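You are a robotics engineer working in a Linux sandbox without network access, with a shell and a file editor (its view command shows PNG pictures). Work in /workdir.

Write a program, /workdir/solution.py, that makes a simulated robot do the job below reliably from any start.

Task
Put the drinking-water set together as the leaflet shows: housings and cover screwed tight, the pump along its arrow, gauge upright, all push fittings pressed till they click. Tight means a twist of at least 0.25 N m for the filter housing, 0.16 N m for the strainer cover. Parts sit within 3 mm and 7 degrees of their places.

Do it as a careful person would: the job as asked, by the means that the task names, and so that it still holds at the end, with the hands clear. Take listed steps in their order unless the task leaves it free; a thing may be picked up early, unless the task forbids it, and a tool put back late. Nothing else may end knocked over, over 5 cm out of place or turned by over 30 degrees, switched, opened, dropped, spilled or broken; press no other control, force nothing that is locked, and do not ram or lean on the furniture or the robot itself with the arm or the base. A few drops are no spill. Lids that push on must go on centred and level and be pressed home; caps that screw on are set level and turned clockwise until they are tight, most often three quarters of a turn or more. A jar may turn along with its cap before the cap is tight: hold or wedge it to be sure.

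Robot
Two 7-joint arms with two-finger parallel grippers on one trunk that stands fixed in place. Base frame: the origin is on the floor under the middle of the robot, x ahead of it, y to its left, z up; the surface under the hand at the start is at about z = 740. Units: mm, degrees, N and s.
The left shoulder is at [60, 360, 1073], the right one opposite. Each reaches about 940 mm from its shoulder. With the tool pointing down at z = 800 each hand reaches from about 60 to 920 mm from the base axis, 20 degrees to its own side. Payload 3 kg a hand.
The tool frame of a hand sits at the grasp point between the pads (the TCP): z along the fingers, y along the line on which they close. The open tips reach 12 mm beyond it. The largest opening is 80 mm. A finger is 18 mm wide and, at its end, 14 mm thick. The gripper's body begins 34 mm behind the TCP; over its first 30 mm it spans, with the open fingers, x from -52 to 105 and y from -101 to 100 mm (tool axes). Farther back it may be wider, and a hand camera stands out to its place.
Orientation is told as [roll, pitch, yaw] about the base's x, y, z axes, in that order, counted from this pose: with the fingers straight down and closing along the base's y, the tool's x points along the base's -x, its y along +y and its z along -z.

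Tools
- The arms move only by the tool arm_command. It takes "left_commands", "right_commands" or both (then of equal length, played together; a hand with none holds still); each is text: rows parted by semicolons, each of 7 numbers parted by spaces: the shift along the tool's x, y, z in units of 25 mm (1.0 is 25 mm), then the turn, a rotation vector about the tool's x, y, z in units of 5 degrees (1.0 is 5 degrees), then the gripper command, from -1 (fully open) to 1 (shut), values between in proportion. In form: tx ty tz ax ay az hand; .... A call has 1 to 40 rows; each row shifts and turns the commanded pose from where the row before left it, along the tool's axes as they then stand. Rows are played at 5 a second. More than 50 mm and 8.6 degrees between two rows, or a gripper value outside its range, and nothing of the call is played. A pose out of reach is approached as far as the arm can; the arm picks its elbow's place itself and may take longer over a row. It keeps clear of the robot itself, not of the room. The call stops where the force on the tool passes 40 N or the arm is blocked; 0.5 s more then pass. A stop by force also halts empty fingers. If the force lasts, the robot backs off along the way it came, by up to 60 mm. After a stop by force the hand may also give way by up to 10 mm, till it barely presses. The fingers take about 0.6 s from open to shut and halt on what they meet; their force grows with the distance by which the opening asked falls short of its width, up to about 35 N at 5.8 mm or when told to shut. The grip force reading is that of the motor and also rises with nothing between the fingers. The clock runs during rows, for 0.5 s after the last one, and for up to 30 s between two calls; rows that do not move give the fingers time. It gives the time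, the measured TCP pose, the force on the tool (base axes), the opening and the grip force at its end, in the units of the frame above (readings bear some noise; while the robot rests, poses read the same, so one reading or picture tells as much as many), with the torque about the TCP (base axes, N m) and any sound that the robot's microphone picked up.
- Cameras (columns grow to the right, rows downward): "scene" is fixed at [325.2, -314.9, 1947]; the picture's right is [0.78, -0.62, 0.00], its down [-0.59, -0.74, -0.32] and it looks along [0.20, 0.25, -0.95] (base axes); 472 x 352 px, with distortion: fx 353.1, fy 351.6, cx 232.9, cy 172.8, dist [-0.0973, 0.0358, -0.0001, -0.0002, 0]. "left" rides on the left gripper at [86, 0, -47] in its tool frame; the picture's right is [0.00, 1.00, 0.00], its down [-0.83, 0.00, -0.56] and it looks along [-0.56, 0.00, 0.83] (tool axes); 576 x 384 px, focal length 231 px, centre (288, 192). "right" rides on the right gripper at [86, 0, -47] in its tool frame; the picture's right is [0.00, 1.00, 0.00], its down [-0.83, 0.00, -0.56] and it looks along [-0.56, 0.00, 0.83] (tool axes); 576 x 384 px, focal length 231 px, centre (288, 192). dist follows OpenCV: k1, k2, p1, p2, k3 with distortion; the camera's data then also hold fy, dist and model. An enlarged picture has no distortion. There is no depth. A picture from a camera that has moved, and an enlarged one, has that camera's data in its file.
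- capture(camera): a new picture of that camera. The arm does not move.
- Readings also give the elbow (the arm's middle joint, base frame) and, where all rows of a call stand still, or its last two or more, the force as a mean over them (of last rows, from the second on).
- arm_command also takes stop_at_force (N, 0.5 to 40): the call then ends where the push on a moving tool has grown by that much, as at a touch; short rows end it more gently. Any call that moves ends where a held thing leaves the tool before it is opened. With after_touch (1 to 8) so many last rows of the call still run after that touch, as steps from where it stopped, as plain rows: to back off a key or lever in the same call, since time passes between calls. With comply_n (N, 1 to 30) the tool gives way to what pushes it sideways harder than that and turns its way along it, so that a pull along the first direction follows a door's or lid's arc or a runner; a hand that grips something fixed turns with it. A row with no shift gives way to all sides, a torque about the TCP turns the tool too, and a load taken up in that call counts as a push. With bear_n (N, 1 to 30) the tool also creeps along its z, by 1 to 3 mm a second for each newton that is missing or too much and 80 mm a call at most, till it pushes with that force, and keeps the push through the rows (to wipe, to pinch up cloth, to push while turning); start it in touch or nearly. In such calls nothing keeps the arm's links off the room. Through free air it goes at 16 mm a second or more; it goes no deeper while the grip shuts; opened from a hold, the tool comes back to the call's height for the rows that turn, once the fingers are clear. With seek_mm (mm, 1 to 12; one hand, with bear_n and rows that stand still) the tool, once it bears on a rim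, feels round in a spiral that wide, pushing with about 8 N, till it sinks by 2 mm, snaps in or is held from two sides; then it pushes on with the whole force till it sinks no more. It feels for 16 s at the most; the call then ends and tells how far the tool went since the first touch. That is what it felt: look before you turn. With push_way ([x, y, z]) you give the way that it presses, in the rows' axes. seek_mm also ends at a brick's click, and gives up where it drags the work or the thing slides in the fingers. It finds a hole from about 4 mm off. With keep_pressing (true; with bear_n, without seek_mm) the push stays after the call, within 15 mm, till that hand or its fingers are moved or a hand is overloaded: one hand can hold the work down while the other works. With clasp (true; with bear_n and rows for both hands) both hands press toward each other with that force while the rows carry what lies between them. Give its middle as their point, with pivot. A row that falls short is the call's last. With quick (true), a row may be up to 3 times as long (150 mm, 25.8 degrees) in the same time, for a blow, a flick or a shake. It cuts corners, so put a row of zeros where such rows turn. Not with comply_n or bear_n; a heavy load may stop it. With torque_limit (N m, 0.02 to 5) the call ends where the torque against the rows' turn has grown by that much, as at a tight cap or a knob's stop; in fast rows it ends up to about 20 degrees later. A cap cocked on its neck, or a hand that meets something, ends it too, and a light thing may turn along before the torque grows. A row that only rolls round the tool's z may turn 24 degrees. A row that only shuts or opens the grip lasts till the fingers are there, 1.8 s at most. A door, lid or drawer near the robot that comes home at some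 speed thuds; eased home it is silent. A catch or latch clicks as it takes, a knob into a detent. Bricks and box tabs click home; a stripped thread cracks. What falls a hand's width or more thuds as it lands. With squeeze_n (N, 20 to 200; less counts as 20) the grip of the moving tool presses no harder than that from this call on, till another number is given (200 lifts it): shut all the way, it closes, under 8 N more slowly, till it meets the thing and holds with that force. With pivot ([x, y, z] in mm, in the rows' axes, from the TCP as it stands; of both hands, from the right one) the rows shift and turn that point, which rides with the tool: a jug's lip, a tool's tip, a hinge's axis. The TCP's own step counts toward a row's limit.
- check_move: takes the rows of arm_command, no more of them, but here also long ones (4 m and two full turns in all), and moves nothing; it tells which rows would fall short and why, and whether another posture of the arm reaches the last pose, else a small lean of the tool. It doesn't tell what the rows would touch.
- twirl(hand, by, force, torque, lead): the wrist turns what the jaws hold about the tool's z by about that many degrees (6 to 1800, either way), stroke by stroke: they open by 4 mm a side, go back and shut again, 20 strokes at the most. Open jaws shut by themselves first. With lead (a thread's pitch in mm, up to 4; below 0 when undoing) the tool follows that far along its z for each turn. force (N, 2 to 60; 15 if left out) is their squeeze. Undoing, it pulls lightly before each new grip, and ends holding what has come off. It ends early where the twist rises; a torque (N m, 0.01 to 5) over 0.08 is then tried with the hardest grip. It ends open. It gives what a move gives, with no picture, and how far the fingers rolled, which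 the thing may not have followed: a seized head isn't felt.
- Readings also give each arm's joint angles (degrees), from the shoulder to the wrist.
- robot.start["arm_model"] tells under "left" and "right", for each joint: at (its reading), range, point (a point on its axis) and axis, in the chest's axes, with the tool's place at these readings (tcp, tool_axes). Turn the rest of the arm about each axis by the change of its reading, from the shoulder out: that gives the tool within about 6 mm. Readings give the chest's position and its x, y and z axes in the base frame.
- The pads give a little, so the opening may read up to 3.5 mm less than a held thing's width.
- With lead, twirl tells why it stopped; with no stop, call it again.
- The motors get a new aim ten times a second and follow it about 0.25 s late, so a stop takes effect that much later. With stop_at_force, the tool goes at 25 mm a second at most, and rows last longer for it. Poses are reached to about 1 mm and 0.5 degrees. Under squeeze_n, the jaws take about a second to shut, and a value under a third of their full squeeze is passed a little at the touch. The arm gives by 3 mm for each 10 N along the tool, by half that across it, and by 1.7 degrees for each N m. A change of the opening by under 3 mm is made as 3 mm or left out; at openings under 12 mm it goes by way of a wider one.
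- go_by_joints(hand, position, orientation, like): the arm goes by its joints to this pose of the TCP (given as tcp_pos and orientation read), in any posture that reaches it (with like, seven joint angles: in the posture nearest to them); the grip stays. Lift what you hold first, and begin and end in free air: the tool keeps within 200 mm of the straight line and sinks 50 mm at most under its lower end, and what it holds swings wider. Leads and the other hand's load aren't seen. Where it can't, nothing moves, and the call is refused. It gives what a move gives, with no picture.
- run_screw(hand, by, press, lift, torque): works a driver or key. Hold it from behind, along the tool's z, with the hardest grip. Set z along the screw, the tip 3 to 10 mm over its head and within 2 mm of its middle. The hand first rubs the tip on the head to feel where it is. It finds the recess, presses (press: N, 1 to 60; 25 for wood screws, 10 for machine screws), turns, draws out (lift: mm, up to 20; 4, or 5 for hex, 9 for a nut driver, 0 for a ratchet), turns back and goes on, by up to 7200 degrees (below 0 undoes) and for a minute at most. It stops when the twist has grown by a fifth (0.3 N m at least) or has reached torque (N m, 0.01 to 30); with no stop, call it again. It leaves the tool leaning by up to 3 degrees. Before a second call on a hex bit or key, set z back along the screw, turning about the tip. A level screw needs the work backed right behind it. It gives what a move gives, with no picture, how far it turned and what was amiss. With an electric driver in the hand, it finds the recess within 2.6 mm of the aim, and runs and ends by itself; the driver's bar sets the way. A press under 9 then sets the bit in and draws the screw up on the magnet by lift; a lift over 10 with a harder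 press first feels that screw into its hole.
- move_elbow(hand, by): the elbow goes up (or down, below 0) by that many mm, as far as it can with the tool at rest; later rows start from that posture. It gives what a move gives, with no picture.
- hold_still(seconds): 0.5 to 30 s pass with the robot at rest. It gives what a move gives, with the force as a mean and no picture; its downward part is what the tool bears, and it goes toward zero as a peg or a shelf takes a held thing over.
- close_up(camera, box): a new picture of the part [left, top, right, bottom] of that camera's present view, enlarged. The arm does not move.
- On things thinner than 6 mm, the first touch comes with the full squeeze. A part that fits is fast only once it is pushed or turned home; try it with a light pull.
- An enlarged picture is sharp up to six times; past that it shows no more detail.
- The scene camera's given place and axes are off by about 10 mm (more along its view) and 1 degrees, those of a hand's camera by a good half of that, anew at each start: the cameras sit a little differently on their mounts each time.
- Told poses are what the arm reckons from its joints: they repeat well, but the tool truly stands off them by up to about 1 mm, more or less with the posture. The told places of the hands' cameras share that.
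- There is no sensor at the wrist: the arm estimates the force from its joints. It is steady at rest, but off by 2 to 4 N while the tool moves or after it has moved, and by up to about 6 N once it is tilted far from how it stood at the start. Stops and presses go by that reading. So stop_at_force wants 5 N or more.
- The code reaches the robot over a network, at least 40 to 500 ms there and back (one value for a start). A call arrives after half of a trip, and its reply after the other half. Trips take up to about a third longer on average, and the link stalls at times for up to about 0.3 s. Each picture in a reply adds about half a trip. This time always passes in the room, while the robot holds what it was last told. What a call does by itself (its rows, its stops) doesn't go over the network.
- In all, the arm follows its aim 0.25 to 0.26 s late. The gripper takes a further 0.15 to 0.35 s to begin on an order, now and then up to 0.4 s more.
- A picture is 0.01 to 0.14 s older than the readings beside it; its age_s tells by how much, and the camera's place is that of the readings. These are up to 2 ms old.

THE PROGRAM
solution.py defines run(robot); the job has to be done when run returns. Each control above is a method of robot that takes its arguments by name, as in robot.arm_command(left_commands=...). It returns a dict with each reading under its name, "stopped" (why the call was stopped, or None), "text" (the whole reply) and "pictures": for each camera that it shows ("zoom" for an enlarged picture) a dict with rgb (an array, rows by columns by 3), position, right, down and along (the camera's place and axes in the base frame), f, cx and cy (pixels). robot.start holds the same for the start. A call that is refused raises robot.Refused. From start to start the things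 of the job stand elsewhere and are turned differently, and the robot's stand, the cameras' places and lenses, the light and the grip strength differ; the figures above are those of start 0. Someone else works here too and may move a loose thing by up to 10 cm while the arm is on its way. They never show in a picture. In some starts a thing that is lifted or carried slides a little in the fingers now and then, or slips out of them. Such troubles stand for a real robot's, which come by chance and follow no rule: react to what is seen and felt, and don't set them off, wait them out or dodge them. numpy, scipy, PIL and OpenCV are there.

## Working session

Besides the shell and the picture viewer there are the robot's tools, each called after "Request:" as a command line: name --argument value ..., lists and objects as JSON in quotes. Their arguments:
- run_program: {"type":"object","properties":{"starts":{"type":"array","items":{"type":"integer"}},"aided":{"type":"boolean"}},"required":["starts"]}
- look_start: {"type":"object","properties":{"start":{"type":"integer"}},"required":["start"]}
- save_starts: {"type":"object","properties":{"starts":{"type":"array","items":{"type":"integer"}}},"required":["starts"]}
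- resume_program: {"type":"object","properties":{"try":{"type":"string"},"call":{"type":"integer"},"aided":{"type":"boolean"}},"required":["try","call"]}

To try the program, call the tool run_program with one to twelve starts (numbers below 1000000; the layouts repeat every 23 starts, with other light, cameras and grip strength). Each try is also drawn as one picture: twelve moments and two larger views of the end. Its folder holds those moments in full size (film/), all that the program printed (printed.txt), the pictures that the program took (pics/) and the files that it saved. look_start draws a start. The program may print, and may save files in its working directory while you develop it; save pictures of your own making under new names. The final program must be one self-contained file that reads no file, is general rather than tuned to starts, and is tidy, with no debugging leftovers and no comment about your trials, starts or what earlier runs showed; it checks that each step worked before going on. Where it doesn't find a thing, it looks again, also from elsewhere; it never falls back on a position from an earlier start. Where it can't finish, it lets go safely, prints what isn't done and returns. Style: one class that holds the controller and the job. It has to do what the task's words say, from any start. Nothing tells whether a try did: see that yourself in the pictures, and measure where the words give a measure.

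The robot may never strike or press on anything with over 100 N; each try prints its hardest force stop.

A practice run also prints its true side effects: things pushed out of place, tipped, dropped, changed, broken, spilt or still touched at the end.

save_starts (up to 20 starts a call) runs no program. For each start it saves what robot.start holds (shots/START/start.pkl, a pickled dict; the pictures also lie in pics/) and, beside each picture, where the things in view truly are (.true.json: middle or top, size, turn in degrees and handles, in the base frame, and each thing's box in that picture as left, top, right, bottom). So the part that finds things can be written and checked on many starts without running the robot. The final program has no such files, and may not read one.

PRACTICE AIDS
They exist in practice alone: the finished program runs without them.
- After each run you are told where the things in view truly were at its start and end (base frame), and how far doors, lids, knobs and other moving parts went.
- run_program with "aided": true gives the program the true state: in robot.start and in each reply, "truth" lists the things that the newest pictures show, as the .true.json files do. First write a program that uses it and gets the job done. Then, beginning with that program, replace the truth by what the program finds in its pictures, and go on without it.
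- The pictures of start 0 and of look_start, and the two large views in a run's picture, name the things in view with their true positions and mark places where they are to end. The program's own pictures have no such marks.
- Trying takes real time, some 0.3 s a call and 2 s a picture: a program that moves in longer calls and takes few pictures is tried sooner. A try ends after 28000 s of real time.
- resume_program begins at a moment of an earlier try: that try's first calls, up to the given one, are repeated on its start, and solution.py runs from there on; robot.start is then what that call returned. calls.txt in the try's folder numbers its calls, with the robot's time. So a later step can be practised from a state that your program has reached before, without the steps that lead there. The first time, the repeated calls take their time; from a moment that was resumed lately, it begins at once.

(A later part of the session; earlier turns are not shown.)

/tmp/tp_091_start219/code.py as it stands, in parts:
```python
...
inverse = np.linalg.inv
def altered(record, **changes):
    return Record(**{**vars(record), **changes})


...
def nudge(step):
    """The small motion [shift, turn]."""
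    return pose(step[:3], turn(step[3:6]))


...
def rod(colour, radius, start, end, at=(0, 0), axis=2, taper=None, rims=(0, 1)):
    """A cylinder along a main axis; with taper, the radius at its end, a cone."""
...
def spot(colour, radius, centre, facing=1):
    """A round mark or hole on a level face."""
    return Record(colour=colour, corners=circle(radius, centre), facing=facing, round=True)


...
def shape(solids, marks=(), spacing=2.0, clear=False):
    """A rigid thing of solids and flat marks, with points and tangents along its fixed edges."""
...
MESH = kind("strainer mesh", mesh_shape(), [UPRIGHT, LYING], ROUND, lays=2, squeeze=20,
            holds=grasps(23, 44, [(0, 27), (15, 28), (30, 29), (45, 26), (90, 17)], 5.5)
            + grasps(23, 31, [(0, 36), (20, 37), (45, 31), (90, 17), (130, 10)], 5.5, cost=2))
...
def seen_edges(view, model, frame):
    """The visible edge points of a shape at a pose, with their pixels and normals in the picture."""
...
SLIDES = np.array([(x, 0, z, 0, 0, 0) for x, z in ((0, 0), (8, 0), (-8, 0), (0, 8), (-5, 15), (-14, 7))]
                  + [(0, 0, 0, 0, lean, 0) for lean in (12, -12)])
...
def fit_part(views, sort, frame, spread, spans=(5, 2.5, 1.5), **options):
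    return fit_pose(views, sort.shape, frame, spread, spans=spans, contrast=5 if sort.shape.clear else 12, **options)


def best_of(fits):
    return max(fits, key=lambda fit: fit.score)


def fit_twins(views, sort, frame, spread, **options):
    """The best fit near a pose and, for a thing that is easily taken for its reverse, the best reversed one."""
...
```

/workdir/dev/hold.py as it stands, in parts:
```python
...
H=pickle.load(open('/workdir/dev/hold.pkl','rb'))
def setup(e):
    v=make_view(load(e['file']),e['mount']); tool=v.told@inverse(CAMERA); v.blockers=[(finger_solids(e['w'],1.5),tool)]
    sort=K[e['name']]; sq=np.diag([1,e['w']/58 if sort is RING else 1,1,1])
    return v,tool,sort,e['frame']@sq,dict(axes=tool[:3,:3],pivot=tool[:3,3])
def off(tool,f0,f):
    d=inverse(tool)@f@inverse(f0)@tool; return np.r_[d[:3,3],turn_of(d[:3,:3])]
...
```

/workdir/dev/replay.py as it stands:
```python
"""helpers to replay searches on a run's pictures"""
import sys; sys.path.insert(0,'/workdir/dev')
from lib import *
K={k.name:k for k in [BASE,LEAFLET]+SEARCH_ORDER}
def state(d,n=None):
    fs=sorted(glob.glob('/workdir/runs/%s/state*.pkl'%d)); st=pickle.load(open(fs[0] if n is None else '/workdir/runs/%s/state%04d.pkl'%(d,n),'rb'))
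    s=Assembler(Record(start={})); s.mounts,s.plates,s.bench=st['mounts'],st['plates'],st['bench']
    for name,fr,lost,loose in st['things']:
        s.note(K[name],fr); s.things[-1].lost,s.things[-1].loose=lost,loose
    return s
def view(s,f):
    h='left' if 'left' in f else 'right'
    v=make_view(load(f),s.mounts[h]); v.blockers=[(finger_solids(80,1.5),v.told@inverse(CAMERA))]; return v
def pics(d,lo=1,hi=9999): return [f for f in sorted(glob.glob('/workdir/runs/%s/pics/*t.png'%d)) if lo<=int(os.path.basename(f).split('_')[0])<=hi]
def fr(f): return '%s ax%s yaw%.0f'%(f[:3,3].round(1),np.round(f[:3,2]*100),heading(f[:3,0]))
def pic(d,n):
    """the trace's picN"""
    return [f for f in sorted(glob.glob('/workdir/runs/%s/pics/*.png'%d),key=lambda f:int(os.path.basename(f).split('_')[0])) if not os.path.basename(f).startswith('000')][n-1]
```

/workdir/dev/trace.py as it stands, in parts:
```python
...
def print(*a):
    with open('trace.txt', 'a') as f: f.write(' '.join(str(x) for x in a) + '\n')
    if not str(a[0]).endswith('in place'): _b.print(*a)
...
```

```bash
cd /workdir; cat src/30_fit.py | sed -n 1,137p; grep -n "def fit_held" -A32 src/40_find.py; grep -n "def mesh_shape" -A12 src/20_models.py; cd /tmp/tp_091_start219; python3 - <<'E'
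import cv2,glob,numpy as np
fs=sorted(glob.glob('f058_*'),key=lambda f:int(f[5:-4]))
im=[cv2.imread(fs[i]) for i in (0,7)]
print(im[0].shape)
cv2.imwrite('/tmp/v1.png',np.hstack(im))
E
```

```text
# ---------------------------------------------------------------- fitting shapes to edges

TONES = np.array([[0.30, 0.59, 0.11], [0.9, -0.75, -0.15], [-0.3, -0.6, 0.9]], np.float32)


def make_view(picture, mount):
    """A picture with its camera's pose, corrected by the mount's error."""
    axes = np.array([picture["right"], picture["down"], picture["along"]]).T
    told = pose(picture["position"], Rotation.from_matrix(axes).as_matrix())
    rgb = np.asarray(picture["rgb"], np.float32)
    return Record(told=told, camera=told @ mount, f=picture["f"], centre=np.array([picture["cx"], picture["cy"]]) - 0.5,
                  rgb=rgb, tones=cv2.GaussianBlur(rgb @ TONES.T, (0, 0), 0.7), blockers=[], known=[])


def pixels(view, points, camera=None):
    camera = view.camera if camera is None else camera
    local = (points - camera[:3, 3]) @ camera[:3, :3]
    return view.centre + view.f * local[..., :2] / np.maximum(local[..., 2:], 1)


def on_level(view, spots, height):
    """Where the rays through pixels meet a level."""
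    spots = (np.asarray(spots, float) - view.centre) / view.f
    rays = np.concatenate([spots, np.ones_like(spots[..., :1])], -1) @ view.camera[:3, :3].T
    eye = view.camera[:3, 3]
    return eye + rays * (height - eye[2]) / np.minimum(rays[..., 2:], -1e-3)


def in_picture(view, spots, border=3):
    return np.all((spots > border) & (spots < np.array(view.rgb.shape[1::-1]) - 1 - border), -1)


def blocked(view, points):
    """Which points lie behind one of the view's blockers (solids and their pose)."""
    result = np.zeros(len(points), bool)
    for solids, frame in view.blockers:
        back = inverse(frame)
        result |= hidden(solids, carry(back, points), carry(back, view.camera[:3, 3]))
    return result


def seen_edges(view, model, frame):
    """The visible edge points of a shape at a pose, with their pixels and normals in the picture."""
    eye = carry(inverse(frame), view.camera[:3, 3])
    points, tangents = outline(model, eye)
    spots = pixels(view, carry(frame, points))
    along = pixels(view, carry(frame, points + 0.1 * tangents)) - spots
    scale = view.f / norm(points - eye)
    keep = in_picture(view, spots) & (norm(along) > 0.03 * scale)
    if not model.clear:
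        keep[keep] = ~hidden(model.solids, points[keep], eye)
    keep[keep] = ~blocked(view, carry(frame, points[keep]))
    return Record(points=points[keep], spots=spots[keep], normals=unit(along[keep])[:, ::-1] * (1, -1),
                  scale=view.f / norm(model.middle - eye))


def find_steps(view, edges, span, contrast):
    """For each edge point the offsets (mm) and weights of the clearest colour steps along its normal."""
    stride = max(0.5, span * edges.scale / 40)
    offsets = np.arange(-span * edges.scale - 3 * stride - 2, span * edges.scale + 3 * stride + 2, stride)
    line = edges.spots[:, None] + offsets[:, None] * edges.normals[:, None]
    profile = 0
    for side in (-2, -1, 0, 1, 2):
        grid = (line + side * max(0.7, stride) * edges.normals[:, None, ::-1] * (1, -1)).astype(np.float32)
        profile = profile + cv2.remap(view.tones, grid, None, cv2.INTER_LINEAR, borderMode=cv2.BORDER_REPLICATE) / 5
    gap = max(1, int(round(1 / stride)))
    slope = norm(profile[:, 2 * gap:] - profile[:, :-2 * gap])
    before, here, after = slope[:, :-2], slope[:, 1:-1], slope[:, 2:]
    peaks = np.where((here > before) & (here >= after), here, 0)
    fine = 0.5 * (before - after) / np.minimum(before - 2 * here + after, -1e-6)
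    places = (offsets[gap + 1:-gap - 1] + stride * np.clip(fine, -1, 1)) / edges.scale
    best = np.argsort(-peaks, 1)[:, :5]
    strength = np.take_along_axis(peaks, best, 1) / np.clip(profile[..., :1].mean(1) / 100, 0.45, 1)
    return np.take_along_axis(places, best, 1), strength ** 2 / (strength ** 2 + contrast ** 2)


def agreement(places, weights, offsets, width):
    return weights * np.exp(-0.5 * ((places - offsets[..., None]) / width) ** 2)


def linearised(view, model, arrange, values, spread, span, contrast):
    """For the seen edge points: how the parameters move them, their colour steps, and half a pixel in mm."""
    frame, camera = arrange(values, view)
    edges = seen_edges(altered(view, camera=camera), model, frame)
    if len(edges.points) < 4:
        return None
    rates = []
    for step in np.diag(spread):
        frame, camera = arrange(values + 1e-3 * step, view)
        moved = pixels(view, carry(frame, edges.points), camera) - edges.spots
        rates.append((moved * edges.normals).sum(1) / edges.scale * 1e3)
    return np.array(rates).T, *find_steps(view, edges, span, contrast), np.full(len(edges.points), 0.5 / edges.scale)


def fit_edges(views, model, arrange, spread, spans=(6, 3, 1.5), contrast=12.0, guesses=300, start=None):
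    """Finds the parameters at which a shape's edges lie on colour steps in all views.

    arrange(parameters, view) gives the shape's pose and the camera's; the parameters are expected
    within their spread of zero. Returns them and the share of edges that agree.
    """
    spread, random = np.asarray(spread, float), np.random.default_rng(0)
    values, score = np.zeros(len(spread)) if start is None else start, 0.0
    for stage, span in enumerate(spans):
        seen = list(filter(None, (linearised(view, model, arrange, values, spread, span, contrast) for view in views)))
        if not seen:
            break
        rates, places, weights, floor = (np.concatenate(parts) for parts in zip(*seen))
        so_far, change = values / spread, np.zeros(len(spread))
        if stage == 0 and guesses:
            samples = random.normal(size=(guesses, len(spread))) * random.uniform(0, 1.3, (guesses, 1))
            some = slice(None, None, max(1, len(rates) // 400))
            marks = agreement(places[some], weights[some], samples @ rates[some].T, span / 5).max(2).mean(1)
            change = samples[np.argmax(marks - 0.004 * (samples ** 2).sum(1))]
        for width in np.geomspace(span / 4, span / 8, 8):
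            width = np.hypot(width, floor)
            likely = agreement(places, weights, rates @ change, width[:, None])
            share = likely / (likely.sum(1, keepdims=True) + 0.25)
            trust = 0.15 / width ** 2
            matrix = rates.T @ (rates * (trust * share.sum(1))[:, None]) + np.eye(len(spread))
            change = np.linalg.solve(matrix, rates.T @ (trust * (share * places).sum(1)) - so_far)
        values = values + change * spread
        score = agreement(places, weights, rates @ change, np.hypot(0.3, floor)[:, None]).max(1).mean()
    return Record(values=values, score=score)


def fit_pose(views, model, frame, spread, axes=None, pivot=None, **options):
    """Fits a shape's pose near a guess; spread is for shifts and turns along the axes, about the pivot."""
    centre = pose(carry(frame, model.middle) if pivot is None else pivot, np.eye(3) if axes is None else axes)
    local = inverse(centre) @ frame

    def arrange(values, view):
        return centre @ nudge(values) @ local, view.camera

    fit = fit_edges(views, model, arrange, np.maximum(spread, 1e-3), **options)
    return altered(fit, frame=centre @ nudge(fit.values) @ local)


299:def fit_held(view, sort, tool, in_hand, lead):
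300-    """The best fit of a held thing: as it was taken, slid in the fingers, or reversed, against which lead speaks."""
301-    options = dict(axes=tool[:3, :3], pivot=tool[:3, 3])
302-    skew, slides = (1, SLIDES[:3]) if sort is RING else (4, SLIDES)
303-    firm = fit_twins([view], sort, tool @ in_hand, (1.2, 0.7, 1.2, 0.5, 1, 0.5),
304-                     spans=(3, 2, 1.5), guesses=100, **options)
305-    slid = best_of(fit_part([view], sort, tool @ nudge(slide) @ in_hand, (5, 0.7, 5, skew, 7, skew),
306-                            spans=(10, 5, 2.5, 1.5), guesses=1500, **options) for slide in slides)
307-    return (firm[0], slid, firm[-1])[np.argmax([firm[0].score, slid.score - 0.055, firm[-1].score - 0.04 - lead])]
308-
309-
310-def fit_hanging(view, seat):
311-    """The best fit of a ring that has caught on its head with one side."""
312-    frames = [pose(seat[:3, 3] + tilt / 2 * Z + aside * low, turn(tilt * np.cross(Z, low)))
313-              for tilt, aside in ((21, 0), (30, 5)) for low in circle(1, (0, 0, 0), count=12)]
314-    return best_of(fit_part([view], RING, frame, (3, 3, 1.5, 6, 6, 0.1), guesses=1000) for frame in frames)
315-
316-
317-def face_label(view, frame):
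318-    """A gauge's pose, turned to where the blue label shows on its dial."""
319-    ring = np.array([circle(radius, (0, 0, 39), count=120) for radius in (11.5, 12.7, 14)])
320-    red, _, blue = cv2.remap(view.rgb, np.float32(pixels(view, carry(frame, ring))), None, cv2.INTER_LINEAR).mean(0).T
321-    blueness = np.maximum(blue - red - np.median(blue - red) - 10, 0) ** 2
322-    return frame @ pose(axes=turn(heading(-blueness @ ring[1]) * Z)) if blueness.sum() > 1000 else frame
323-
324-
325-def merit(hit):
326-    return hit.share + 1.5 * hit.score
327-
328-
329-def match(views, sort, rests, level, area, askew=False):
330-    """The pose that colours and edges speak for most, and whether it is beyond doubt; None if nothing fits.
331-
43:def mesh_shape():
44-    solids = [rod("black", 11.4, 0, 3, rims=(0,)), rod("steel", 11.4, 3, 31, rims=()),
45-              rod("black", 11.4, 31, 34, rims=(1,))]
46-    return shape(solids, [spot("black", 8.8, (0, 0, 34)), spot("black", 8.8, (0, 0, 0), -1)])
47-
48-
49-def cup_shape(radius, bore, height):
50-    """A clear housing or cover: origin in the middle of its mouth."""
51-    return shape([rod("clear", radius, 0, height - 2.3),
52-                  rod("clear", radius, height - 2.3, height, taper=radius - 3.6, rims=(1,)),
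53-                  rod("clear", bore, 0, height - 4.9)], clear=True)
54-
55-
(384, 576, 3)
```

View /tmp/v1.png

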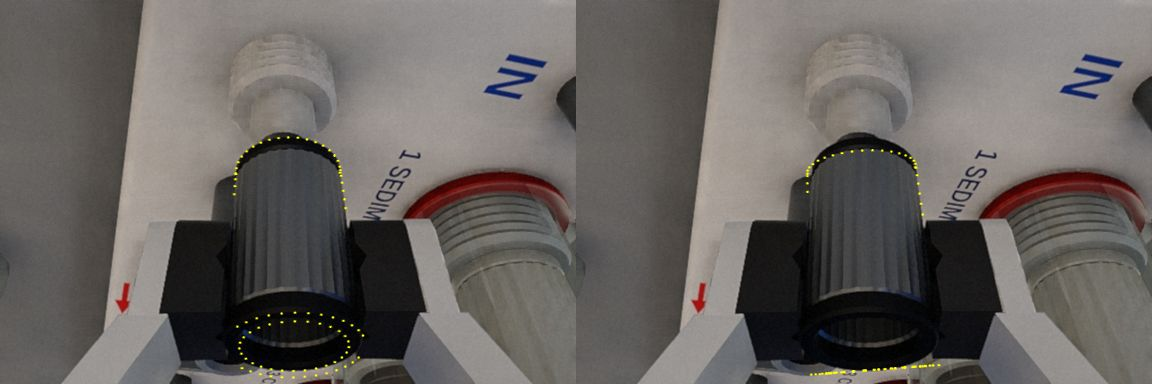

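```bash
cd /workdir; cat dev/tall.sh; cat dev/an.py; cat dev/hold.py | head -40; ls runs/*/replay.txt | wc -l; (bash dev/tall.sh 091 > /tmp/tall.log 2>&1; echo done >> /tmp/tall.log) & sleep 570; cat /tmp/tall.log
```

```text
#!/bin/bash
# tall.sh RUN : traced replays of all starts of a run
export OMP_NUM_THREADS=1; cd /workdir; ls runs | grep "^$1" | xargs -P 2 -I{} sh -c 'python3 dev/tplay.py {} > /dev/null 2>&1; cp /tmp/tp_{}/trace.txt runs/{}/replay.txt'
"""an.py RUN [start..]: anomalies in the traces"""
import sys,glob,re
for d in sorted(glob.glob('/workdir/runs/%s_start*'%sys.argv[1])):
    if len(sys.argv)>2 and d.split('start')[-1] not in sys.argv[2:]: continue
    print('=====',d); L=open((glob.glob(d+'/replay.txt')+[d+'/trace.txt'])[0]).read().split('\n'); step=''
    for i,l in enumerate(L):
        s=l.strip(); show=False
        if s.startswith('> mount'): step=' '.join(s.split()[4:6])
        if 'STOP' in s and not re.search('STOP (None|the force on the tool changed|the twist at the wrist rose)',s): show=True; s=re.sub(r' heard None| rolled None','',s)
        if re.match(r'(< (take|lower|fasten|mount|screw|press|tuck) (False|None)|> (seek|shove|pluck|replan|look_round|set_down)|< seek|REFUSED|Trace|  File|\w*Error)',s): show=True
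        if s and not re.match(r'[<>.]|fit |match |calib|.*: in place',s) and not l.startswith('    '): show=True
        if 'heard' in s and not re.search('heard (None|snap )',s): show=True
        if show: print('%4d [%s] %s'%(i+1,step,s[:190]))
"""hold.py part nparts [worst]: old and new wide in-hand fits on stored pictures"""
import sys; sys.path.insert(0,'/workdir/dev')
from replay import *
H=pickle.load(open('/workdir/dev/hold.pkl','rb'))
def setup(e):
    v=make_view(load(e['file']),e['mount']); tool=v.told@inverse(CAMERA); v.blockers=[(finger_solids(e['w'],1.5),tool)]
    sort=K[e['name']]; sq=np.diag([1,e['w']/58 if sort is RING else 1,1,1])
    return v,tool,sort,e['frame']@sq,dict(axes=tool[:3,:3],pivot=tool[:3,3])
def off(tool,f0,f):
    d=inverse(tool)@f@inverse(f0)@tool; return np.r_[d[:3,3],turn_of(d[:3,:3])]
if __name__=='__main__':
    res=[]
    for k,e in list(enumerate(H))[int(sys.argv[1])::int(sys.argv[2])]:
        v,tool,sort,f,o=setup(e)
        firm=fit_twins([v],sort,f,(1.2,0.7,1.2,0.5,1,0.5),spans=(3,2,1.5),guesses=100,**o)[0]
        old=fit_part([v],sort,f,(6,0.7,6,1,8,1),(14,6,3,1.5),guesses=2000,**o)
        t0=time.time(); news=[]
        for sl in SLIDES[:1] if sort is RING else SLIDES:
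            sk=1 if sort is RING else 4
            news.append(fit_part([v],sort,tool@nudge(sl)@inverse(tool)@f,(5,0.7,5,sk,7,sk),(10,5,2.5,1.5),guesses=1500,**o))
        res.append(dict(k=k,t=time.time()-t0,fits=[(x.score,off(tool,f,x.frame),x.count) for x in [firm,old]+news]))
    pickle.dump(res,open('/tmp/hold%s.pkl'%sys.argv[1],'wb'))
12
```

```bash
cd /workdir; for i in $(seq 56); do grep -q done /tmp/tall.log && break; sleep 10; done; cat /tmp/tall.log; python3 dev/an.py 091 | grep -v "look_round\|looking for\|< seek\|held thing left" | cut -c1-150
```

```text
done
===== /workdir/runs/091_start208
 183 [6 filter] REFUSED go_by_joints it found no way there; nothing moved
 487 [13 link] REFUSED go_by_joints it found no way there; nothing moved
 610 [16 gauge] the set is together
 611 [16 gauge] cpu 99 calls 785
===== /workdir/runs/091_start209
  69 [1 seal] > seek t=131 c=60 seal ring
  75 [1 seal] < take False [724.7 345.4 748.7] ax[ -0.  -0. 100.] yaw31 w 79.9
  99 [2 seal] > seek t=183 c=96 seal ring
 105 [2 seal] < take False [812.8 359.1 741.3] ax[ -0.   0. 100.] yaw10 w 79.9
 115 [2 seal] > replan_held t=223 c=120 grip off [-2.8 -1.5 -3.1] [-0.5  8.   0.1]
 182 [5 orange] > seek t=333 c=196 orange cartridge
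 301 [8 filter] REFUSED go_by_joints it found no way there; nothing moved
 395 [10 strainer] > seek t=1017 c=504 strainer cover
 411 [10 strainer] > seek t=1040 c=516 strainer cover
 416 [10 strainer] < take False [372.5 388.8 760.1] ax[ 81. -59.  -0.] yaw145 w 79.9
 539 [13 link] REFUSED go_by_joints it found no way there; nothing moved
 644 [16 gauge] the set is together
 645 [16 gauge] cpu 102 calls 874
===== /workdir/runs/091_start210
  63 [] < take False [831.7 -19.8 740.2] ax[ -0.  -0. 100.] yaw21 w 43.6
 124 [2 seal] < take False [593.5 267.6 748.5] ax[  0.   0. 100.] yaw0 w 72.5
 332 [8 filter] > seek t=790 c=420 filter housing
 337 [8 filter] > pluck t=799 c=426 filter housing right 39hr w 54 open 71 at [-13.3   9.9  81.4] y [0.6 0.8 0. ]
 348 [8 filter] > set_down t=846 c=438
 351 [8 filter] > seek t=870 c=453 filter housing
 432 [10 strainer] > seek t=1082 c=557 strainer cover
 497 [11 pump] < take False [ 442.3 -487.9  740.2] ax[  0.   1. 100.] yaw-147 w 0.0
 504 [11 pump] > seek t=1432 c=711 pump
 509 [11 pump] < take False [ 357.8 -480.7  740.1] ax[  0.   0. 100.] yaw-150 w 80.0
 519 [11 pump] > seek t=1454 c=726 pump
 533 [11 pump] > seek t=1484 c=746 pump
 538 [11 pump] > pluck t=1491 c=751 pump right 20h w 35 open 55 at [-0.4  7.4 32.6] y [-1.   0.1  0. ]
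 545 [11 pump] > set_down t=1518 c=761
 548 [11 pump] > seek t=1537 c=773 pump
 667 [14 blue] > seek t=1789 c=936 blue hose tail
 730 [16 gauge] < take False [ 672.7 -511.7  741.6] ax[  0.   0. 100.] yaw-42 w 57.8
 762 [16 gauge] the set is together
 763 [16 gauge] cpu 158 calls 1057
===== /workdir/runs/091_start211
 430 [11 pump] < fasten None [-0.9  0.1  1.2]
 450 [11 pump] > replan_held t=1251 c=647 grip off [-2.4  0.2 -0.2] [0.5 6.8 1. ]
 592 [15 green] > replan_held t=1519 c=822 grip off [ 0.4  5.2 -1.6] [  3.  -12.4  -6.7]
 603 [15 green] > replan_held t=1526 c=826 grip off [ 0.6 -3.1  0.3] [-2.8  1.1 -4.9]
 647 [16 gauge] < take False [ 548.2 -556.2  741.5] ax[ -0.  -0. 100.] yaw132 w 58.3
 678 [16 gauge] the set is together
 679 [16 gauge] cpu 94 calls 913
===== /workdir/runs/091_start212
 235 [7 filter] < take False [ 803.2 -432.2  767.7] ax[-98.  20.  -0.] yaw-4 w 79.6
 601 [16 gauge] < take False [ 849.7 -225.   740.8] ax[  0.   0. 100.] yaw39 w 58.0
 631 [16 gauge] the set is together
 632 [16 gauge] cpu 86 calls 857
===== /workdir/runs/091_start213
  56 [] REFUSED go_by_joints it found no way there; nothing moved
  69 [] > replan_held t=107 c=48 grip off [-1.9  0.5  6. ] [ 6.7 -0.9 -2.2]
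 300 [8 filter] REFUSED go_by_joints it found no way there; nothing moved
 363 [10 strainer] REFUSED go_by_joints it found no way there; nothing moved
 570 [16 gauge] < take False [ 938.5 -318.8  741.3] ax[ -0.  -0. 100.] yaw-89 w 58.1
 577 [16 gauge] REFUSED go_by_joints it found no way there; nothing moved
 602 [16 gauge] the set is together
 603 [16 gauge] cpu 77 calls 841
===== /workdir/runs/091_start214
 469 [13 link] REFUSED go_by_joints it found no way there; nothing moved
 574 [16 gauge] the set is together
 575 [16 gauge] cpu 88 calls 819
===== /workdir/runs/091_start215
 222 [6 filter] < take False [ 622.2 -658.6  768.8] ax[ 75. -66.  -0.] yaw138 w 78.4
 317 [8 filter] > seek t=828 c=394 filter housing
 424 [10 strainer] < take False [502.8 154.5 760. ] ax[-50. -87.   0.] yaw-122 w 62.1
 672 [16 gauge] the set is together
 673 [16 gauge] cpu 95 calls 895
===== /workdir/runs/091_start216
  62 [0 seal] . arm_command {'bear_n': 16} c=66 t=144.0 tcp [ 712.5 -137.2  781.3] F [-3.2 -0.2 -0.8] w 47.2 STOP the force on the tool passed its lim
 515 [15 green] > replan_held t=1541 c=746 grip off [-1.9  4.2  0.1] [ 4.8 -2.   0.2]
 530 [15 green] < take False [507.2 140.5 749. ] ax[-79.  61.   0.] yaw-128 w 40.3
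 587 [16 gauge] the set is together
 588 [16 gauge] cpu 91 calls 837
===== /workdir/runs/091_start217
 218 [7 filter] < take False [ 679.4 -578.6  769. ] ax[ 80. -60.   0.] yaw-36 w 77.8
 424 [10 strainer] > seek t=942 c=519 strainer cover
 429 [10 strainer] < take False [590.8 345.4 760.3] ax[ 51. -86.   0.] yaw-62 w 79.7
 503 [11 pump] > replan_held t=1262 c=661 grip off [-0.5 -1.   1.4] [ 5.4  2.1 -3.7]
 722 [16 gauge] the set is together
 723 [16 gauge] cpu 106 calls 935
===== /workdir/runs/091_start218
 153 [5 orange] REFUSED go_by_joints it found no way there; nothing moved
 496 [13 link] REFUSED go_by_joints it found no way there; nothing moved
 617 [16 gauge] the set is together
 618 [16 gauge] cpu 78 calls 856
===== /workdir/runs/091_start219
  88 [0 seal] > set_down t=180 c=79
  90 [0 seal] > seek t=193 c=86 seal ring
 229 [6 filter] < take False [ 826.6 -300.1  740.4] ax[  0.   0. 100.] yaw-2 w 0.0
 236 [6 filter] > seek t=456 c=261 filter housing
 241 [6 filter] < take False [ 840.8 -393.5  740.1] ax[ -0.  -0. 100.] yaw17 w 77.7
 288 [7 filter] < take False [544.7 268.3 769.4] ax[  1. 100.  -0.] yaw-92 w 78.4
 383 [9 strainer] > replan_held t=953 c=480 grip off [-4.   0.4 -3.3] [ -2.9 -19.2   0.4]
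 394 [9 strainer] > replan_held t=958 c=484 grip off [-3.3 -0.1  1.1] [ -0.6 -13.7   0.4]
 408 [9 strainer] < lower False off [ 0.2  0.4 16.8] F [-0.3  0.   1.1]
 420 [9 strainer] . arm_command {'bear_n': 8, 'push_way': [0.4909037536151407, -0.053186330791484215, 0.8695888217447967], 'seek_mm': 4} c=503 t=992.9
 422 [9 strainer] < lower False off [ 4.8 -9.2  3.4] F [-0.7  1.7  1. ]
 432 [9 strainer] > replan_held t=999 c=509 grip off [ 5.6 -0.9  3.1] [ 1.9 -8.9  1.2]
 443 [9 strainer] > replan_held t=1003 c=513 grip off [-1.6 -0.3  7.3] [ 0.4 -4.8 -0.2]
 454 [9 strainer] > replan_held t=1007 c=517 grip off [ -7.9   1.6 -12.1] [-5.   7.5  4. ]
 467 [9 strainer] . arm_command {'bear_n': 8, 'push_way': [0.6170358751407488, -0.14880582658203895, 0.7727377011409023], 'seek_mm': 4} c=524 t=1021.1
 469 [9 strainer] < lower False off [1.1 1.4 3.6] F [0.9 1.2 0.7]
 470 [9 strainer] > replan_held t=1024 c=526 grip off [ 0.2  0.1 -1.5] [0.1 1.  0. ]
 472 [9 strainer] the strainer mesh can't be put down
 482 [9 strainer] > set_down t=1027 c=528
 484 [9 strainer] > seek t=1045 c=542 strainer mesh
 505 [9 strainer] < lower False off [-0.3  0.4  9. ] F [0.4 1.5 1.2]
 644 [13 link] REFUSED go_by_joints it found no way there; nothing moved
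 686 [14 blue] > seek t=1649 c=862 blue hose tail
 691 [14 blue] < take False [514.4 247.7 749.9] ax[ 49. -87.   0.] yaw-61 w 80.1
 776 [16 gauge] the set is together
 777 [16 gauge] cpu 96 calls 981
```

```bash
cd /workdir; cat dev/replay.py | head -30; sed -n 75,194p src/10_geom.py; sed -n 280,298p src/40_find.py; sed -n 492,560p runs/091_start210/replay.txt | grep -v "fit pic" | cut -c1-220
```

```text
"""helpers to replay searches on a run's pictures"""
import sys; sys.path.insert(0,'/workdir/dev')
from lib import *
K={k.name:k for k in [BASE,LEAFLET]+SEARCH_ORDER}
def state(d,n=None):
    fs=sorted(glob.glob('/workdir/runs/%s/state*.pkl'%d)); st=pickle.load(open(fs[0] if n is None else '/workdir/runs/%s/state%04d.pkl'%(d,n),'rb'))
    s=Assembler(Record(start={})); s.mounts,s.plates,s.bench=st['mounts'],st['plates'],st['bench']
    for name,fr,lost,loose in st['things']:
        s.note(K[name],fr); s.things[-1].lost,s.things[-1].loose=lost,loose
    return s
def view(s,f):
    h='left' if 'left' in f else 'right'
    v=make_view(load(f),s.mounts[h]); v.blockers=[(finger_solids(80,1.5),v.told@inverse(CAMERA))]; return v
def pics(d,lo=1,hi=9999): return [f for f in sorted(glob.glob('/workdir/runs/%s/pics/*t.png'%d)) if lo<=int(os.path.basename(f).split('_')[0])<=hi]
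def fr(f): return '%s ax%s yaw%.0f'%(f[:3,3].round(1),np.round(f[:3,2]*100),heading(f[:3,0]))
def pic(d,n):
    """the trace's picN"""
    return [f for f in sorted(glob.glob('/workdir/runs/%s/pics/*.png'%d),key=lambda f:int(os.path.basename(f).split('_')[0])) if not os.path.basename(f).startswith('000')][n-1]
    half = np.insert(np.full(2, float(max(radii))), axis, (end - start) / 2)
    ends = [circle(radii[i], np.insert(np.array(at, float), axis, (start, end)[i]), axis) for i in (0, 1)]
    return Record(colour=colour, centre=centre, half=half, axis=axis, radii=radii,
                  rims=[ends[i] for i in rims], corners=np.vstack(ends))


def block(colour, xs, ys, zs):
    low, high = np.array([xs, ys, zs], float).T
    corners = np.where(np.indices((2, 2, 2)).reshape(3, -1).T, high, low)
    return Record(colour=colour, centre=(low + high) / 2, half=(high - low) / 2, axis=None, corners=corners)


def circle(radius, centre, axis=2, count=24):
    angles = np.linspace(0, 2 * np.pi, count, endpoint=False)
    return np.insert(radius * np.c_[np.cos(angles), np.sin(angles)], axis, 0, axis=1) + centre


def spot(colour, radius, centre, facing=1):
    """A round mark or hole on a level face."""
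    return Record(colour=colour, corners=circle(radius, centre), facing=facing, round=True)


def patch(colour, corners, height):
    """A flat mark on an upper face."""
    corners = np.array([(x, y, height) for x, y in corners], float)
    return Record(colour=colour, corners=corners, facing=1, round=False)


def along_line(a, b, spacing):
    count = max(2, int(round(norm(b - a) / spacing)))
    return a + (np.arange(count)[:, None] + 0.5) / count * (b - a), np.tile(unit(b - a), (count, 1))


def along_circle(corners, spacing):
    centre = corners.mean(0)
    u, v = corners[0] - centre, corners[len(corners) // 4] - centre
    angles = np.linspace(0, 2 * np.pi, max(10, int(round(2 * np.pi * norm(u) / spacing))), endpoint=False)[:, None]
    return centre + np.cos(angles) * u + np.sin(angles) * v, unit(np.cos(angles) * v - np.sin(angles) * u)


def shape(solids, marks=(), spacing=2.0, clear=False):
    """A rigid thing of solids and flat marks, with points and tangents along its fixed edges."""
    edges = []
    for solid in solids:
        if solid.axis is None:
            edges += [along_line(solid.corners[i], solid.corners[i | bit], spacing)
                      for i in range(8) for bit in (1, 2, 4) if not i & bit]
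        else:
            edges += [along_circle(rim, spacing) for rim in solid.rims]
    for mark in marks:
        mark.bearer = np.argmin([distance_to([solid], mark.corners).max() for solid in solids])
        if mark.round:
            edges.append(along_circle(mark.corners, spacing))
        else:
            edges += [along_line(a, b, spacing) for a, b in zip(mark.corners, np.roll(mark.corners, 1, 0))]
    hull = np.vstack([solid.corners for solid in solids])
    low, high = hull.min(0), hull.max(0)
    return Record(solids=solids, marks=marks, spacing=spacing, clear=clear, hull=hull,
                  middle=(low + high) / 2, reach=norm(hull - (low + high) / 2).max(),
                  points=np.vstack([e[0] for e in edges]), tangents=np.vstack([e[1] for e in edges]))


def crossing(solid, starts, rays, shrink=0.0):
    """How far along each ray it enters a solid and how far it leaves it; it misses where the first is greater."""
    starts, rays, half = starts - solid.centre, rays + 1e-7, np.maximum(solid.half - shrink, 0.05)
    a, b = (-half - starts) / rays, (half - starts) / rays
    enter, leave = np.minimum(a, b).max(-1), np.maximum(a, b).min(-1)
    if solid.axis is not None:
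        s, d = np.delete(starts, solid.axis, -1), np.delete(rays, solid.axis, -1)
        square = (d * d).sum(-1)
        nearest = -(s * d).sum(-1) / square
        room = (min(solid.radii) - shrink) ** 2 - ((s + nearest[..., None] * d) ** 2).sum(-1)
        span = np.sign(room) * np.sqrt(np.abs(room) / square)
        enter, leave = np.maximum(enter, nearest - span), np.minimum(leave, nearest + span)
    return enter, leave


def hidden(solids, points, eye):
    """Which points have one of the solids between themselves and the eye."""
    result = np.zeros(len(points), bool)
    for solid in solids:
        enter, leave = crossing(solid, points, eye - points, 0.3)
        result |= np.maximum(enter, 0) < np.minimum(leave, 1)
    return result


def outline(model, eye):
    """Points and tangents of a shape's edges and of its round solids' flanks as seen from the eye."""
    points, tangents = [model.points], [model.tangents]
    for solid in model.solids:
        if solid.axis is None or solid.half[solid.axis] < 0.9:
            continue
        axis = np.eye(3)[solid.axis]
        toward = (eye - solid.centre) * (1 - axis)
        cosine = np.mean(solid.radii) / max(norm(toward), 1e-6)
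        if cosine < 0.9:
            for side in (-1, 1):
                out = cosine * unit(toward) + side * np.sqrt(1 - cosine ** 2) * np.cross(axis, unit(toward))
                line = along_line(solid.centre - axis * solid.half + solid.radii[0] * out,
                                  solid.centre + axis * solid.half + solid.radii[1] * out, model.spacing)
                points.append(line[0])
                tangents.append(line[1])
    return np.vstack(points), np.vstack(tangents)


def distance_to(solids, points):
    """Signed distance of points from the nearest of the solids."""
    result = np.full(points.shape[:-1], np.inf)
    for solid in solids:
        offset = np.abs(points - solid.centre)
        if solid.axis is None:
            excess = offset - solid.half
        else:
            u, v = (i for i in range(3) if i != solid.axis)
            excess = np.stack([np.hypot(offset[..., u], offset[..., v]) - max(solid.radii),
                               offset[..., solid.axis] - solid.half[solid.axis]], -1)
        result = np.minimum(result, norm(np.maximum(excess, 0)) + np.minimum(excess.max(-1), 0))
    return result


    return fit_pose(views, sort.shape, frame, spread, spans=spans, contrast=5 if sort.shape.clear else 12, **options)


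def best_of(fits):
    return max(fits, key=lambda fit: fit.score)


def fit_twins(views, sort, frame, spread, **options):
    """The best fit near a pose and, for a thing that is easily taken for its reverse, the best reversed one."""
    def fit_near(guess):
        return fit_part(views, sort, guess, spread, **options)

    if sort.twin is None:
        return [fit_near(frame)]
    slides = (0, -4, 4) if sort.shape.clear and abs(frame[2, 2]) < 0.5 else (0,)
    fits = [best_of(fit_near(twin @ pose(slide * Z)) for slide in slides) for twin in (frame, frame @ sort.twin)]
    return [best_of([own, fit_near(other.frame @ sort.twin)]) for own, other in (fits, fits[::-1])]


      . arm_command {'squeeze_n': 200} c=706 t=1426.4 tcp [ 441.6 -487.5  790.9] F [-0.9 -1.9  1.4] w 0.0 heard None rolled None STOP None
    < take False [ 442.3 -487.9  740.2] ax[  0.   1. 100.] yaw-147 w 0.0
  < bring False
  > bring t=1428 c=707 pump right 30h>30h mode 62 cost 2.4 last True from [ 442.3 -487.9  740.2] ax[  0.   1. 100.] yaw-147 to [ 625.3 -150.2  765.8] ax[  0.  -0. 100.] yaw-0
      > seek t=1432 c=711 pump
looking for the pump
        > look_round t=1432 c=711 [ 442.3 -487.9  740. ]
        match pump 0.55 0.61 True [ 357.8 -480.7  740.1] ax[  0.   0. 100.] yaw-150
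      < seek False [ 357.8 -480.7  740.1] ax[  0.   0. 100.] yaw-150
    < take False [ 357.8 -480.7  740.1] ax[  0.   0. 100.] yaw-150 w 80.0
  < bring False
  > bring t=1438 c=716 pump right 30h>30h mode 62 cost 1.7 last True from [ 357.8 -480.7  740.1] ax[  0.   0. 100.] yaw-150 to [ 625.3 -150.2  765.8] ax[  0.  -0. 100.] yaw-0
      . arm_command {'squeeze_n': 200} c=724 t=1451.4 tcp [ 358.  -480.7  792.4] F [-1.6 -2.3  1.5] w 73.6 heard None rolled None STOP None
      . arm_command {} c=725 t=1452.8 tcp [ 357.7 -480.7  807.6] F [-1.4 -1.7  1.7] w 63.8 heard None rolled None STOP the held thing left the tool; the commanded pose
the arm was stopped: stopped in row 3 (right hand): the held thing left the tool; the commanded pose is now the measured one
  > seek t=1454 c=726 pump
looking for the pump
    > look_round t=1454 c=726 [ 357.9 -480.8  740. ]
    match pump 0.56 0.65 True [ 357.3 -479.7  740.2] ax[  0.  -0. 100.] yaw-150
  < seek False [ 357.3 -479.7  740.2] ax[  0.  -0. 100.] yaw-150
  > bring t=1463 c=732 pump right 30h>30h mode 62 cost 1.7 last True from [ 357.3 -479.7  740.2] ax[  0.  -0. 100.] yaw-150 to [ 625.3 -150.2  765.8] ax[  0.  -0. 100.] yaw-0
      . arm_command {'squeeze_n': 200} c=743 t=1479.6 tcp [ 357.4 -479.5  792.3] F [-3.  -2.5  2.1] w 73.6 heard None rolled None STOP None
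    < take True [ 357.6 -479.7  740.4] ax[ -0.  -1. 100.] yaw-150 w 73.6
    . arm_command {} c=745 t=1482.4 tcp [ 357.  -480.5  887.2] F [-1.2 -2.  -0.1] w 53.5 heard None rolled None STOP the held thing left the tool; the commanded pose
the arm was stopped: stopped in row 3 (right hand): the held thing left the tool; the commanded pose is now the measured one
  > seek t=1484 c=746 pump
looking for the pump
    > look_round t=1484 c=746 [ 357.1 -480.1  740. ]
    match pump 0.63 0.65 True [ 347.5 -482.   740.3] ax[  0.   0. 100.] yaw-152
  < seek False [ 347.5 -482.   740.3] ax[  0.   0. 100.] yaw-152
  > pluck t=1491 c=751 pump right 20h w 35 open 55 at [-0.4  7.4 32.6] y [-1.   0.1  0. ]
      . arm_command {'squeeze_n': 200} c=760 t=1516.1 tcp [ 351.9 -489.6  772.8] F [-1.4 -0.3  0.6] w 36.1 heard None rolled None STOP None
    < take True [ 347.8 -482.6  740.2] ax[  0.   0. 100.] yaw-152 w 36.1
    > set_down t=1518 c=761 
        . arm_command {'stop_at_force': 7} c=770 t=1533.4 tcp [484.8  17.1 772.8] F [-1.1 -1.1 -0.6] w 35.9 heard None rolled None STOP the force on the tool changed by as much as was 
      < lower True off [ 0.7 -0.1 -0.3] F [-1.1 -1.1 -0.6]
    > seek t=1537 c=773 pump
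looking for the pump
      > look_round t=1537 c=773 [480.8   9.7 740. ]
      match pump 0.56 0.62 True [478.9   9.2 740.3] ax[  0.   1. 100.] yaw-36
    < seek False [478.9   9.2 740.3] ax[  0.   1. 100.] yaw-36
  < pluck [478.9   9.2 740.3] ax[  0.   1. 100.] yaw-36
  > bring t=1544 c=779 pump right 15h>15h mode 58 cost 1.5 last True from [478.9   9.2 740.3] ax[  0.   1. 100.] yaw-36 to [ 625.3 -150.2  765.8] ax[  0.  -0. 100.] yaw-0
      . arm_command {'squeeze_n': 200} c=786 t=1557.0 tcp [479.5   9.1 791.8] F [-1.5  0.   2.5] w 73.6 heard None rolled None STOP None
    < take True [479.3   8.7 740.4] ax[  0.   1. 100.] yaw-35 w 73.6
```

```bash
cd /workdir; cat dev/lib.py | head -20; cat > /tmp/m1.py <<'E'
import sys; sys.path.insert(0,'/workdir/dev')
from hold import *
print(Counter(e['name'] for e in H)); print(H[0].keys())
def mesh2():
    solids = [rod("black", 11.4, 0, 3, rims=(0,)), rod("steel", 11.4, 3, 31), rod("black", 11.4, 31, 34, rims=(1,))]
    return shape(solids, [spot("black", 8.8, (0, 0, 34)), spot("black", 8.8, (0, 0, 0), -1)])
M2=altered(MESH,shape=mesh2())
np.set_printoptions(precision=1,suppress=True,linewidth=200)
for e in H:
    if e['name']!=MESH.name: continue
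    v,tool,sort,f,o=setup(e); out=[]
    for sort in (MESH,M2):
        firm=fit_twins([v],sort,f,(1.2,0.7,1.2,0.5,1,0.5),spans=(3,2,1.5),guesses=100,**o)[0]
        sl=best_of(fit_part([v],sort,tool@nudge(sl)@inverse(tool)@f,(5,0.7,5,4,7,4),(10,5,2.5,1.5),guesses=1500,**o) for sl in SLIDES)
        out.append('%.2f %.2f n%d/%d %s %s'%(firm.score,sl.score,len(seen_edges(v,sort.shape,firm.frame).points),len(seen_edges(v,sort.shape,sl.frame).points),off(tool,f,firm.frame)[[0,2,4]],off(tool,f,sl.frame)[[0,2,4]]))
    print(e['file'].split('/')[-3],' | '.join(out))
E
python3 /tmp/m1.py
```

```text
import glob,json,os,sys,time,pickle
_src=''.join(open(f).read() for f in sorted(glob.glob('/workdir/src/*.py')))
open('/tmp/_built.py','w').write(_src)
exec(compile(_src,'/tmp/_built.py','exec'))
np.set_printoptions(precision=2,suppress=True,linewidth=200)
def load(f):
    d=json.load(open(f[:-4]+'.json')); d={k:np.array(v) if isinstance(v,list) else v for k,v in d.items()}
    d['rgb']=cv2.imread(f)[:,:,::-1].copy(); return d
def overlay(view,items,scale=1,gain=1.0):
    im=cv2.resize(np.clip(view.rgb[:,:,::-1]*gain,0,255).astype('u1'),None,fx=scale,fy=scale,interpolation=cv2.INTER_CUBIC)
    for m,fr in items:
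        e=seen_edges(view,m,fr)
        for s in e.spots: cv2.circle(im,tuple((((s+.5)*scale-.5)*8).round().astype(int).tolist()),6,(0,255,255),-1,cv2.LINE_AA,3)
    return im
def mont(ims,cols,out='/tmp/m.png',scale=1.0):
    ims=[cv2.imread(i) if isinstance(i,str) else i for i in ims]
    h,w=ims[0].shape[:2]
    ims=[cv2.resize(i,(int(w*scale),int(h*scale)),interpolation=cv2.INTER_AREA if scale<1 else cv2.INTER_CUBIC) for i in ims]
    while len(ims)%cols: ims.append(ims[0]*0)
    cv2.imwrite(out,np.vstack([np.hstack(ims[i:i+cols]) for i in range(0,len(ims),cols)]))
Counter({'filter housing': 190, 'seal ring': 187, 'link pipe': 101, 'blue hose tail': 71, 'strainer cover': 58, 'black cartridge': 51, 'green hose tail': 51, 'orange cartridge': 49, 'white cartridge': 48, 'strainer mesh': 48, 'pump': 48, 'gauge': 43})
dict_keys(['run', 'n', 'file', 'mount', 'name', 'frame', 'w', 'how', 'last', 'score'])
063_start43 0.70 0.71 n77/74 [-0.1 -0.1 -0.4] [ 2.2 -0.6 -4.1] | 0.72 0.72 n106/107 [-0.2 -0.1 -0.4] [-0.4  0.  -0.3]
063_start44 0.51 0.49 n81/87 [-0.4  0.6 -0.3] [ 5.8 -2.4 -9.2] | 0.60 0.60 n115/114 [-0.5  0.7 -0.3] [-0.7  0.8 -0.2]
063_start49 0.68 0.71 n76/74 [ 0.7  1.  -0.3] [ 2.8  0.1 -2.2] | 0.71 0.72 n106/108 [-0.1  1.3  0.2] [-0.5  1.5  0.5]
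063_start49 0.67 0.65 n80/79 [ 0.1 -1.5  0.7] [ 2.8 -1.8 -5.4] | 0.72 0.73 n110/112 [ 0.1 -1.6  0.8] [ 0.3 -1.6  0.8]
063_start62 0.64 0.63 n92/97 [ 0.   0.5 -0.3] [ 2.5 -0.2 -5.3] | 0.67 0.71 n124/122 [-0.1  0.6 -0.4] [-9.7  8.4  8.8]
070_start47 0.52 0.53 n85/84 [-0.5 -0.1 -0.3] [ 1.3 -0.2 -5.7] | 0.58 0.57 n115/118 [-0.7  0.  -0.5] [-1.2  0.1  0.9]
070_start48 0.61 0.59 n81/81 [ 0.4 -0.4  0.1] [ 2.9 -0.4 -6.3] | 0.66 0.66 n112/115 [ 0.4 -0.5  0.3] [ 0.5 -0.5  0.2]
070_start50 0.60 0.60 n82/78 [0.  0.1 0.2] [-3.7 -2.1 25.7] | 0.65 0.67 n116/114 [-0.3  0.2  0.7] [-0.6  0.4  1. ]
070_start51 0.69 0.70 n80/81 [-0.8  0.1 -0.7] [ 1.6 -0.6 -4.5] | 0.70 0.70 n109/107 [-1.1  0.2 -0.8] [-1.2  0.3 -0.9]
070_start53 0.75 0.76 n80/83 [-0.4 -0.2 -0.6] [ 2.9 -1.  -5.9] | 0.77 0.77 n111/111 [-0.7 -0.2 -0.7] [-0.7 -0.2 -0.8]
070_start64 0.58 0.61 n77/78 [-0.2 -1.9  0.2] [ 2.8 -2.4 -6.2] | 0.66 0.68 n107/104 [-0.2 -2.   0.4] [ 0.1 -2.1 -0.1]
070_start67 0.73 0.74 n78/77 [-0.5  0.1  0.4] [-0.8  0.2  0.8] | 0.73 0.75 n107/108 [-0.7  0.1  0.5] [-0.9  0.3  0.5]
074_start12 0.07 0.18 n68/43 [-0.   0.1 -0. ] [ 8.6  0.2 -1.1] | 0.05 0.22 n102/26 [-0.  0.  0.] [ 0.4 -0.2 11.3]
074_start9 0.52 0.54 n80/80 [0.1 1.  1. ] [ 2.1  1.  -3.7] | 0.61 0.63 n111/110 [-0.1  1.   1.5] [-0.4  1.1  1.9]
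075_start82 0.77 0.77 n80/81 [-0.1 -0.3  0.2] [ 0.  -0.3  0.2] | 0.78 0.79 n113/110 [-0.1 -0.3  0.3] [-0.1 -0.2  0.2]
075_start85 0.57 0.59 n84/84 [-1.  -0.5  0.4] [ 1.4 -0.8 -6. ] | 0.64 0.65 n116/116 [-1.1 -0.5  0.7] [-1.4 -0.3  1. ]
075_start90 0.54 0.57 n81/83 [-1.   0.3  0.2] [ 4.1 -1.9 -8.5] | 0.61 0.63 n113/110 [-1.1  0.3  0.2] [-1.5  0.6  0.2]
075_start91 0.86 0.87 n89/89 [ 0.   0.  -0.2] [ 0.2 -0.1 -0.3] | 0.78 0.79 n118/118 [-0.3  0.3 -0.2] [-0.5  0.4 -0.1]
076_start100 0.75 0.77 n80/80 [0.2 0.2 0.7] [0.3 0.2 0.8] | 0.77 0.77 n111/111 [0.1 0.2 0.8] [-0.1  0.3  1. ]
076_start101 0.70 0.69 n81/80 [-0.9 -0.4 -0.3] [ 1.2 -0.7 -5.7] | 0.73 0.75 n113/111 [-1.2 -0.3  0. ] [-1.5 -0.1  0.1]
076_start102 0.70 0.72 n68/67 [-0.6 -0.4  0.1] [-3.   1.8 -0.1] | 0.71 0.74 n95/80 [-0.7 -0.4  0.2] [-1.4 -0.3 -4.4]
076_start105 0.55 0.61 n81/81 [ 1.4 -0.3 -0.1] [ 4.4 -0.8 -5.9] | 0.62 0.64 n113/113 [ 1.4 -0.3 -0.4] [ 1.8 -0.5 -0.9]
076_start106 0.55 0.85 n42/50 [-0.8 -0.3 -0.1] [-14.7   6.   -0.9] | 0.59 0.69 n79/67 [-0.4 -0.5 -0.1] [ -2.4   2.2 -11.6]
076_start106 0.91 0.92 n77/77 [-0.8  0.5 -0.3] [-1.   0.6 -0.2] | 0.83 0.83 n103/104 [-1.   0.6 -0.3] [-1.3  0.8 -0.1]
076_start107 0.70 0.73 n84/92 [-0.6  0.5 -0.9] [ 1.8 -0.2 -4.6] | 0.72 0.73 n116/115 [-0.8  0.6 -0.9] [-0.9  0.6 -1.1]
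076_start109 0.55 0.61 n82/81 [-1.3  1.1 -0.6] [ 0.3  0.9 -5.4] | 0.60 0.64 n113/111 [-1.6  1.1 -0.7] [-2.1  1.3  0.1]
076_start111 0.85 0.94 n71/69 [-0.9  1.3  0.1] [-1.1  1.5 -0. ] | 0.74 0.81 n107/101 [-1.2  1.5 -0.8] [-1.7  1.9 -1.3]
076_start80 0.52 0.55 n85/85 [-1.1  0.6  0.1] [-6.4  0.9  8.1] | 0.60 0.59 n117/118 [-1.3  0.5  0.6] [ 0.9 -1.  -1.9]
076_start98 0.63 0.57 n79/86 [-0.9 -0.5  0.1] [-8.4  7.   1.5] | 0.67 0.73 n110/115 [-1.1 -0.4  0. ] [-10.3   7.1   9.5]
078_start115 0.70 0.71 n80/80 [ 0.3  0.5 -0.1] [ 2.8 -0.2 -5.4] | 0.71 0.75 n110/115 [ 0.1  0.6 -0.3] [-9.2  7.8  9.4]
078_start116 0.56 0.57 n84/80 [-1.7  0.1  0.1] [ 3.5 -2.3 -8.9] | 0.62 0.63 n116/111 [-1.9  0.1  0.2] [ 0.2 -1.5 -1.8]
078_start117 0.67 0.68 n80/80 [-0.5 -0.2  0.4] [-0.7 -0.1  0.7] | 0.72 0.72 n112/111 [-0.6 -0.2  0.4] [-0.9  0.   0.5]
078_start118 0.67 0.69 n72/73 [-0.9  1.1 -0.3] [ 1.   0.4 -2.2] | 0.67 0.72 n98/99 [-1.2  1.2 -0.3] [-2.6  1.8  0.8]
078_start118 0.60 0.59 n80/79 [-0.9  0.5 -0.3] [ 1.2  0.4 -6.3] | 0.65 0.66 n110/110 [-1.   0.5 -0.3] [-1.2  0.6 -0.5]
078_start119 0.56 0.60 n82/82 [-0.4  0.7 -0.1] [ 1.7  0.1 -4.9] | 0.63 0.63 n113/113 [-0.5  0.7 -0.2] [-0.7  0.9 -0.2]
078_start133 0.76 0.76 n77/75 [-0.2 -0.4  0.4] [-0.2 -0.4  0.4] | 0.78 0.78 n108/108 [-0.4 -0.4  0.4] [-0.5 -0.2  0.5]
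078_start134 0.69 0.67 n79/76 [-0.6 -0.6 -0.4] [ 2.2 -1.7 -3.9] | 0.69 0.70 n110/110 [-0.8 -0.5 -0.4] [-0.9 -0.4 -0.3]
078_start137 0.68 0.69 n77/77 [-0.5 -0.3  0.3] [-0.5 -0.2  0.3] | 0.72 0.73 n111/110 [-0.6 -0.2  0.3] [-0.6 -0.2  0.3]
078_start137 0.66 0.69 n79/77 [-0.4 -0.4  0.2] [-0.5 -0.4  0.6] | 0.71 0.72 n111/108 [-0.7 -0.4  0.4] [-0.7 -0.4  0.6]
078_start137 0.81 0.82 n36/36 [-0.8  0.1 -0.1] [  0.5   2.4 -10.9] | 0.73 0.79 n64/64 [-0.6 -0.1 -0.1] [ -1.5   3.9 -10.8]
078_start137 0.65 0.62 n85/86 [-0.   0.7 -0.2] [-0.2  1.1  4.8] | 0.64 0.65 n118/118 [-0.1  0.9 -0.2] [-0.4  1.  -0.4]
079_start120 0.75 0.70 n78/78 [-0.9  0.2 -0.7] [ 1.9 -1.  -4.5] | 0.77 0.78 n106/107 [-1.1  0.2 -0.8] [-1.2  0.3 -0.9]
079_start122 0.55 0.56 n82/61 [-0.5  0.4 -0.4] [-1.5 -1.9 -0.5] | 0.63 0.63 n116/109 [-0.6  0.4 -0.3] [ 1.3 -0.9 -2.4]
079_start124 0.75 0.75 n76/76 [-0.1 -0.1  0.2] [-0.1 -0.1  0.2] | 0.77 0.77 n106/107 [-0.3 -0.   0.2] [-0.5  0.1  0.5]
079_start127 0.65 0.67 n84/83 [-0.5  0.3 -0.3] [ 1.8 -0.2 -5.8] | 0.65 0.71 n115/115 [-0.6  0.2 -0. ] [-1.4  0.7  1.2]
079_start135 0.66 0.68 n81/80 [-0.6  1.  -0.6] [ 2.5  0.4 -5.8] | 0.68 0.65 n115/118 [-0.8  1.1 -0.6] [-7.3  5.   4.7]
079_start136 0.74 0.74 n78/78 [-0.5 -0.2  0.4] [-0.6 -0.1  0.6] | 0.75 0.76 n109/109 [-0.6 -0.1  0.5] [-0.8  0.   0.8]
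079_start160 0.49 0.57 n90/90 [-0.8  0.6 -0.1] [ 1.2 -0.3 -5. ] | 0.57 0.60 n120/117 [-1.   0.7 -0.2] [-1.7  1.1  1.3]
```

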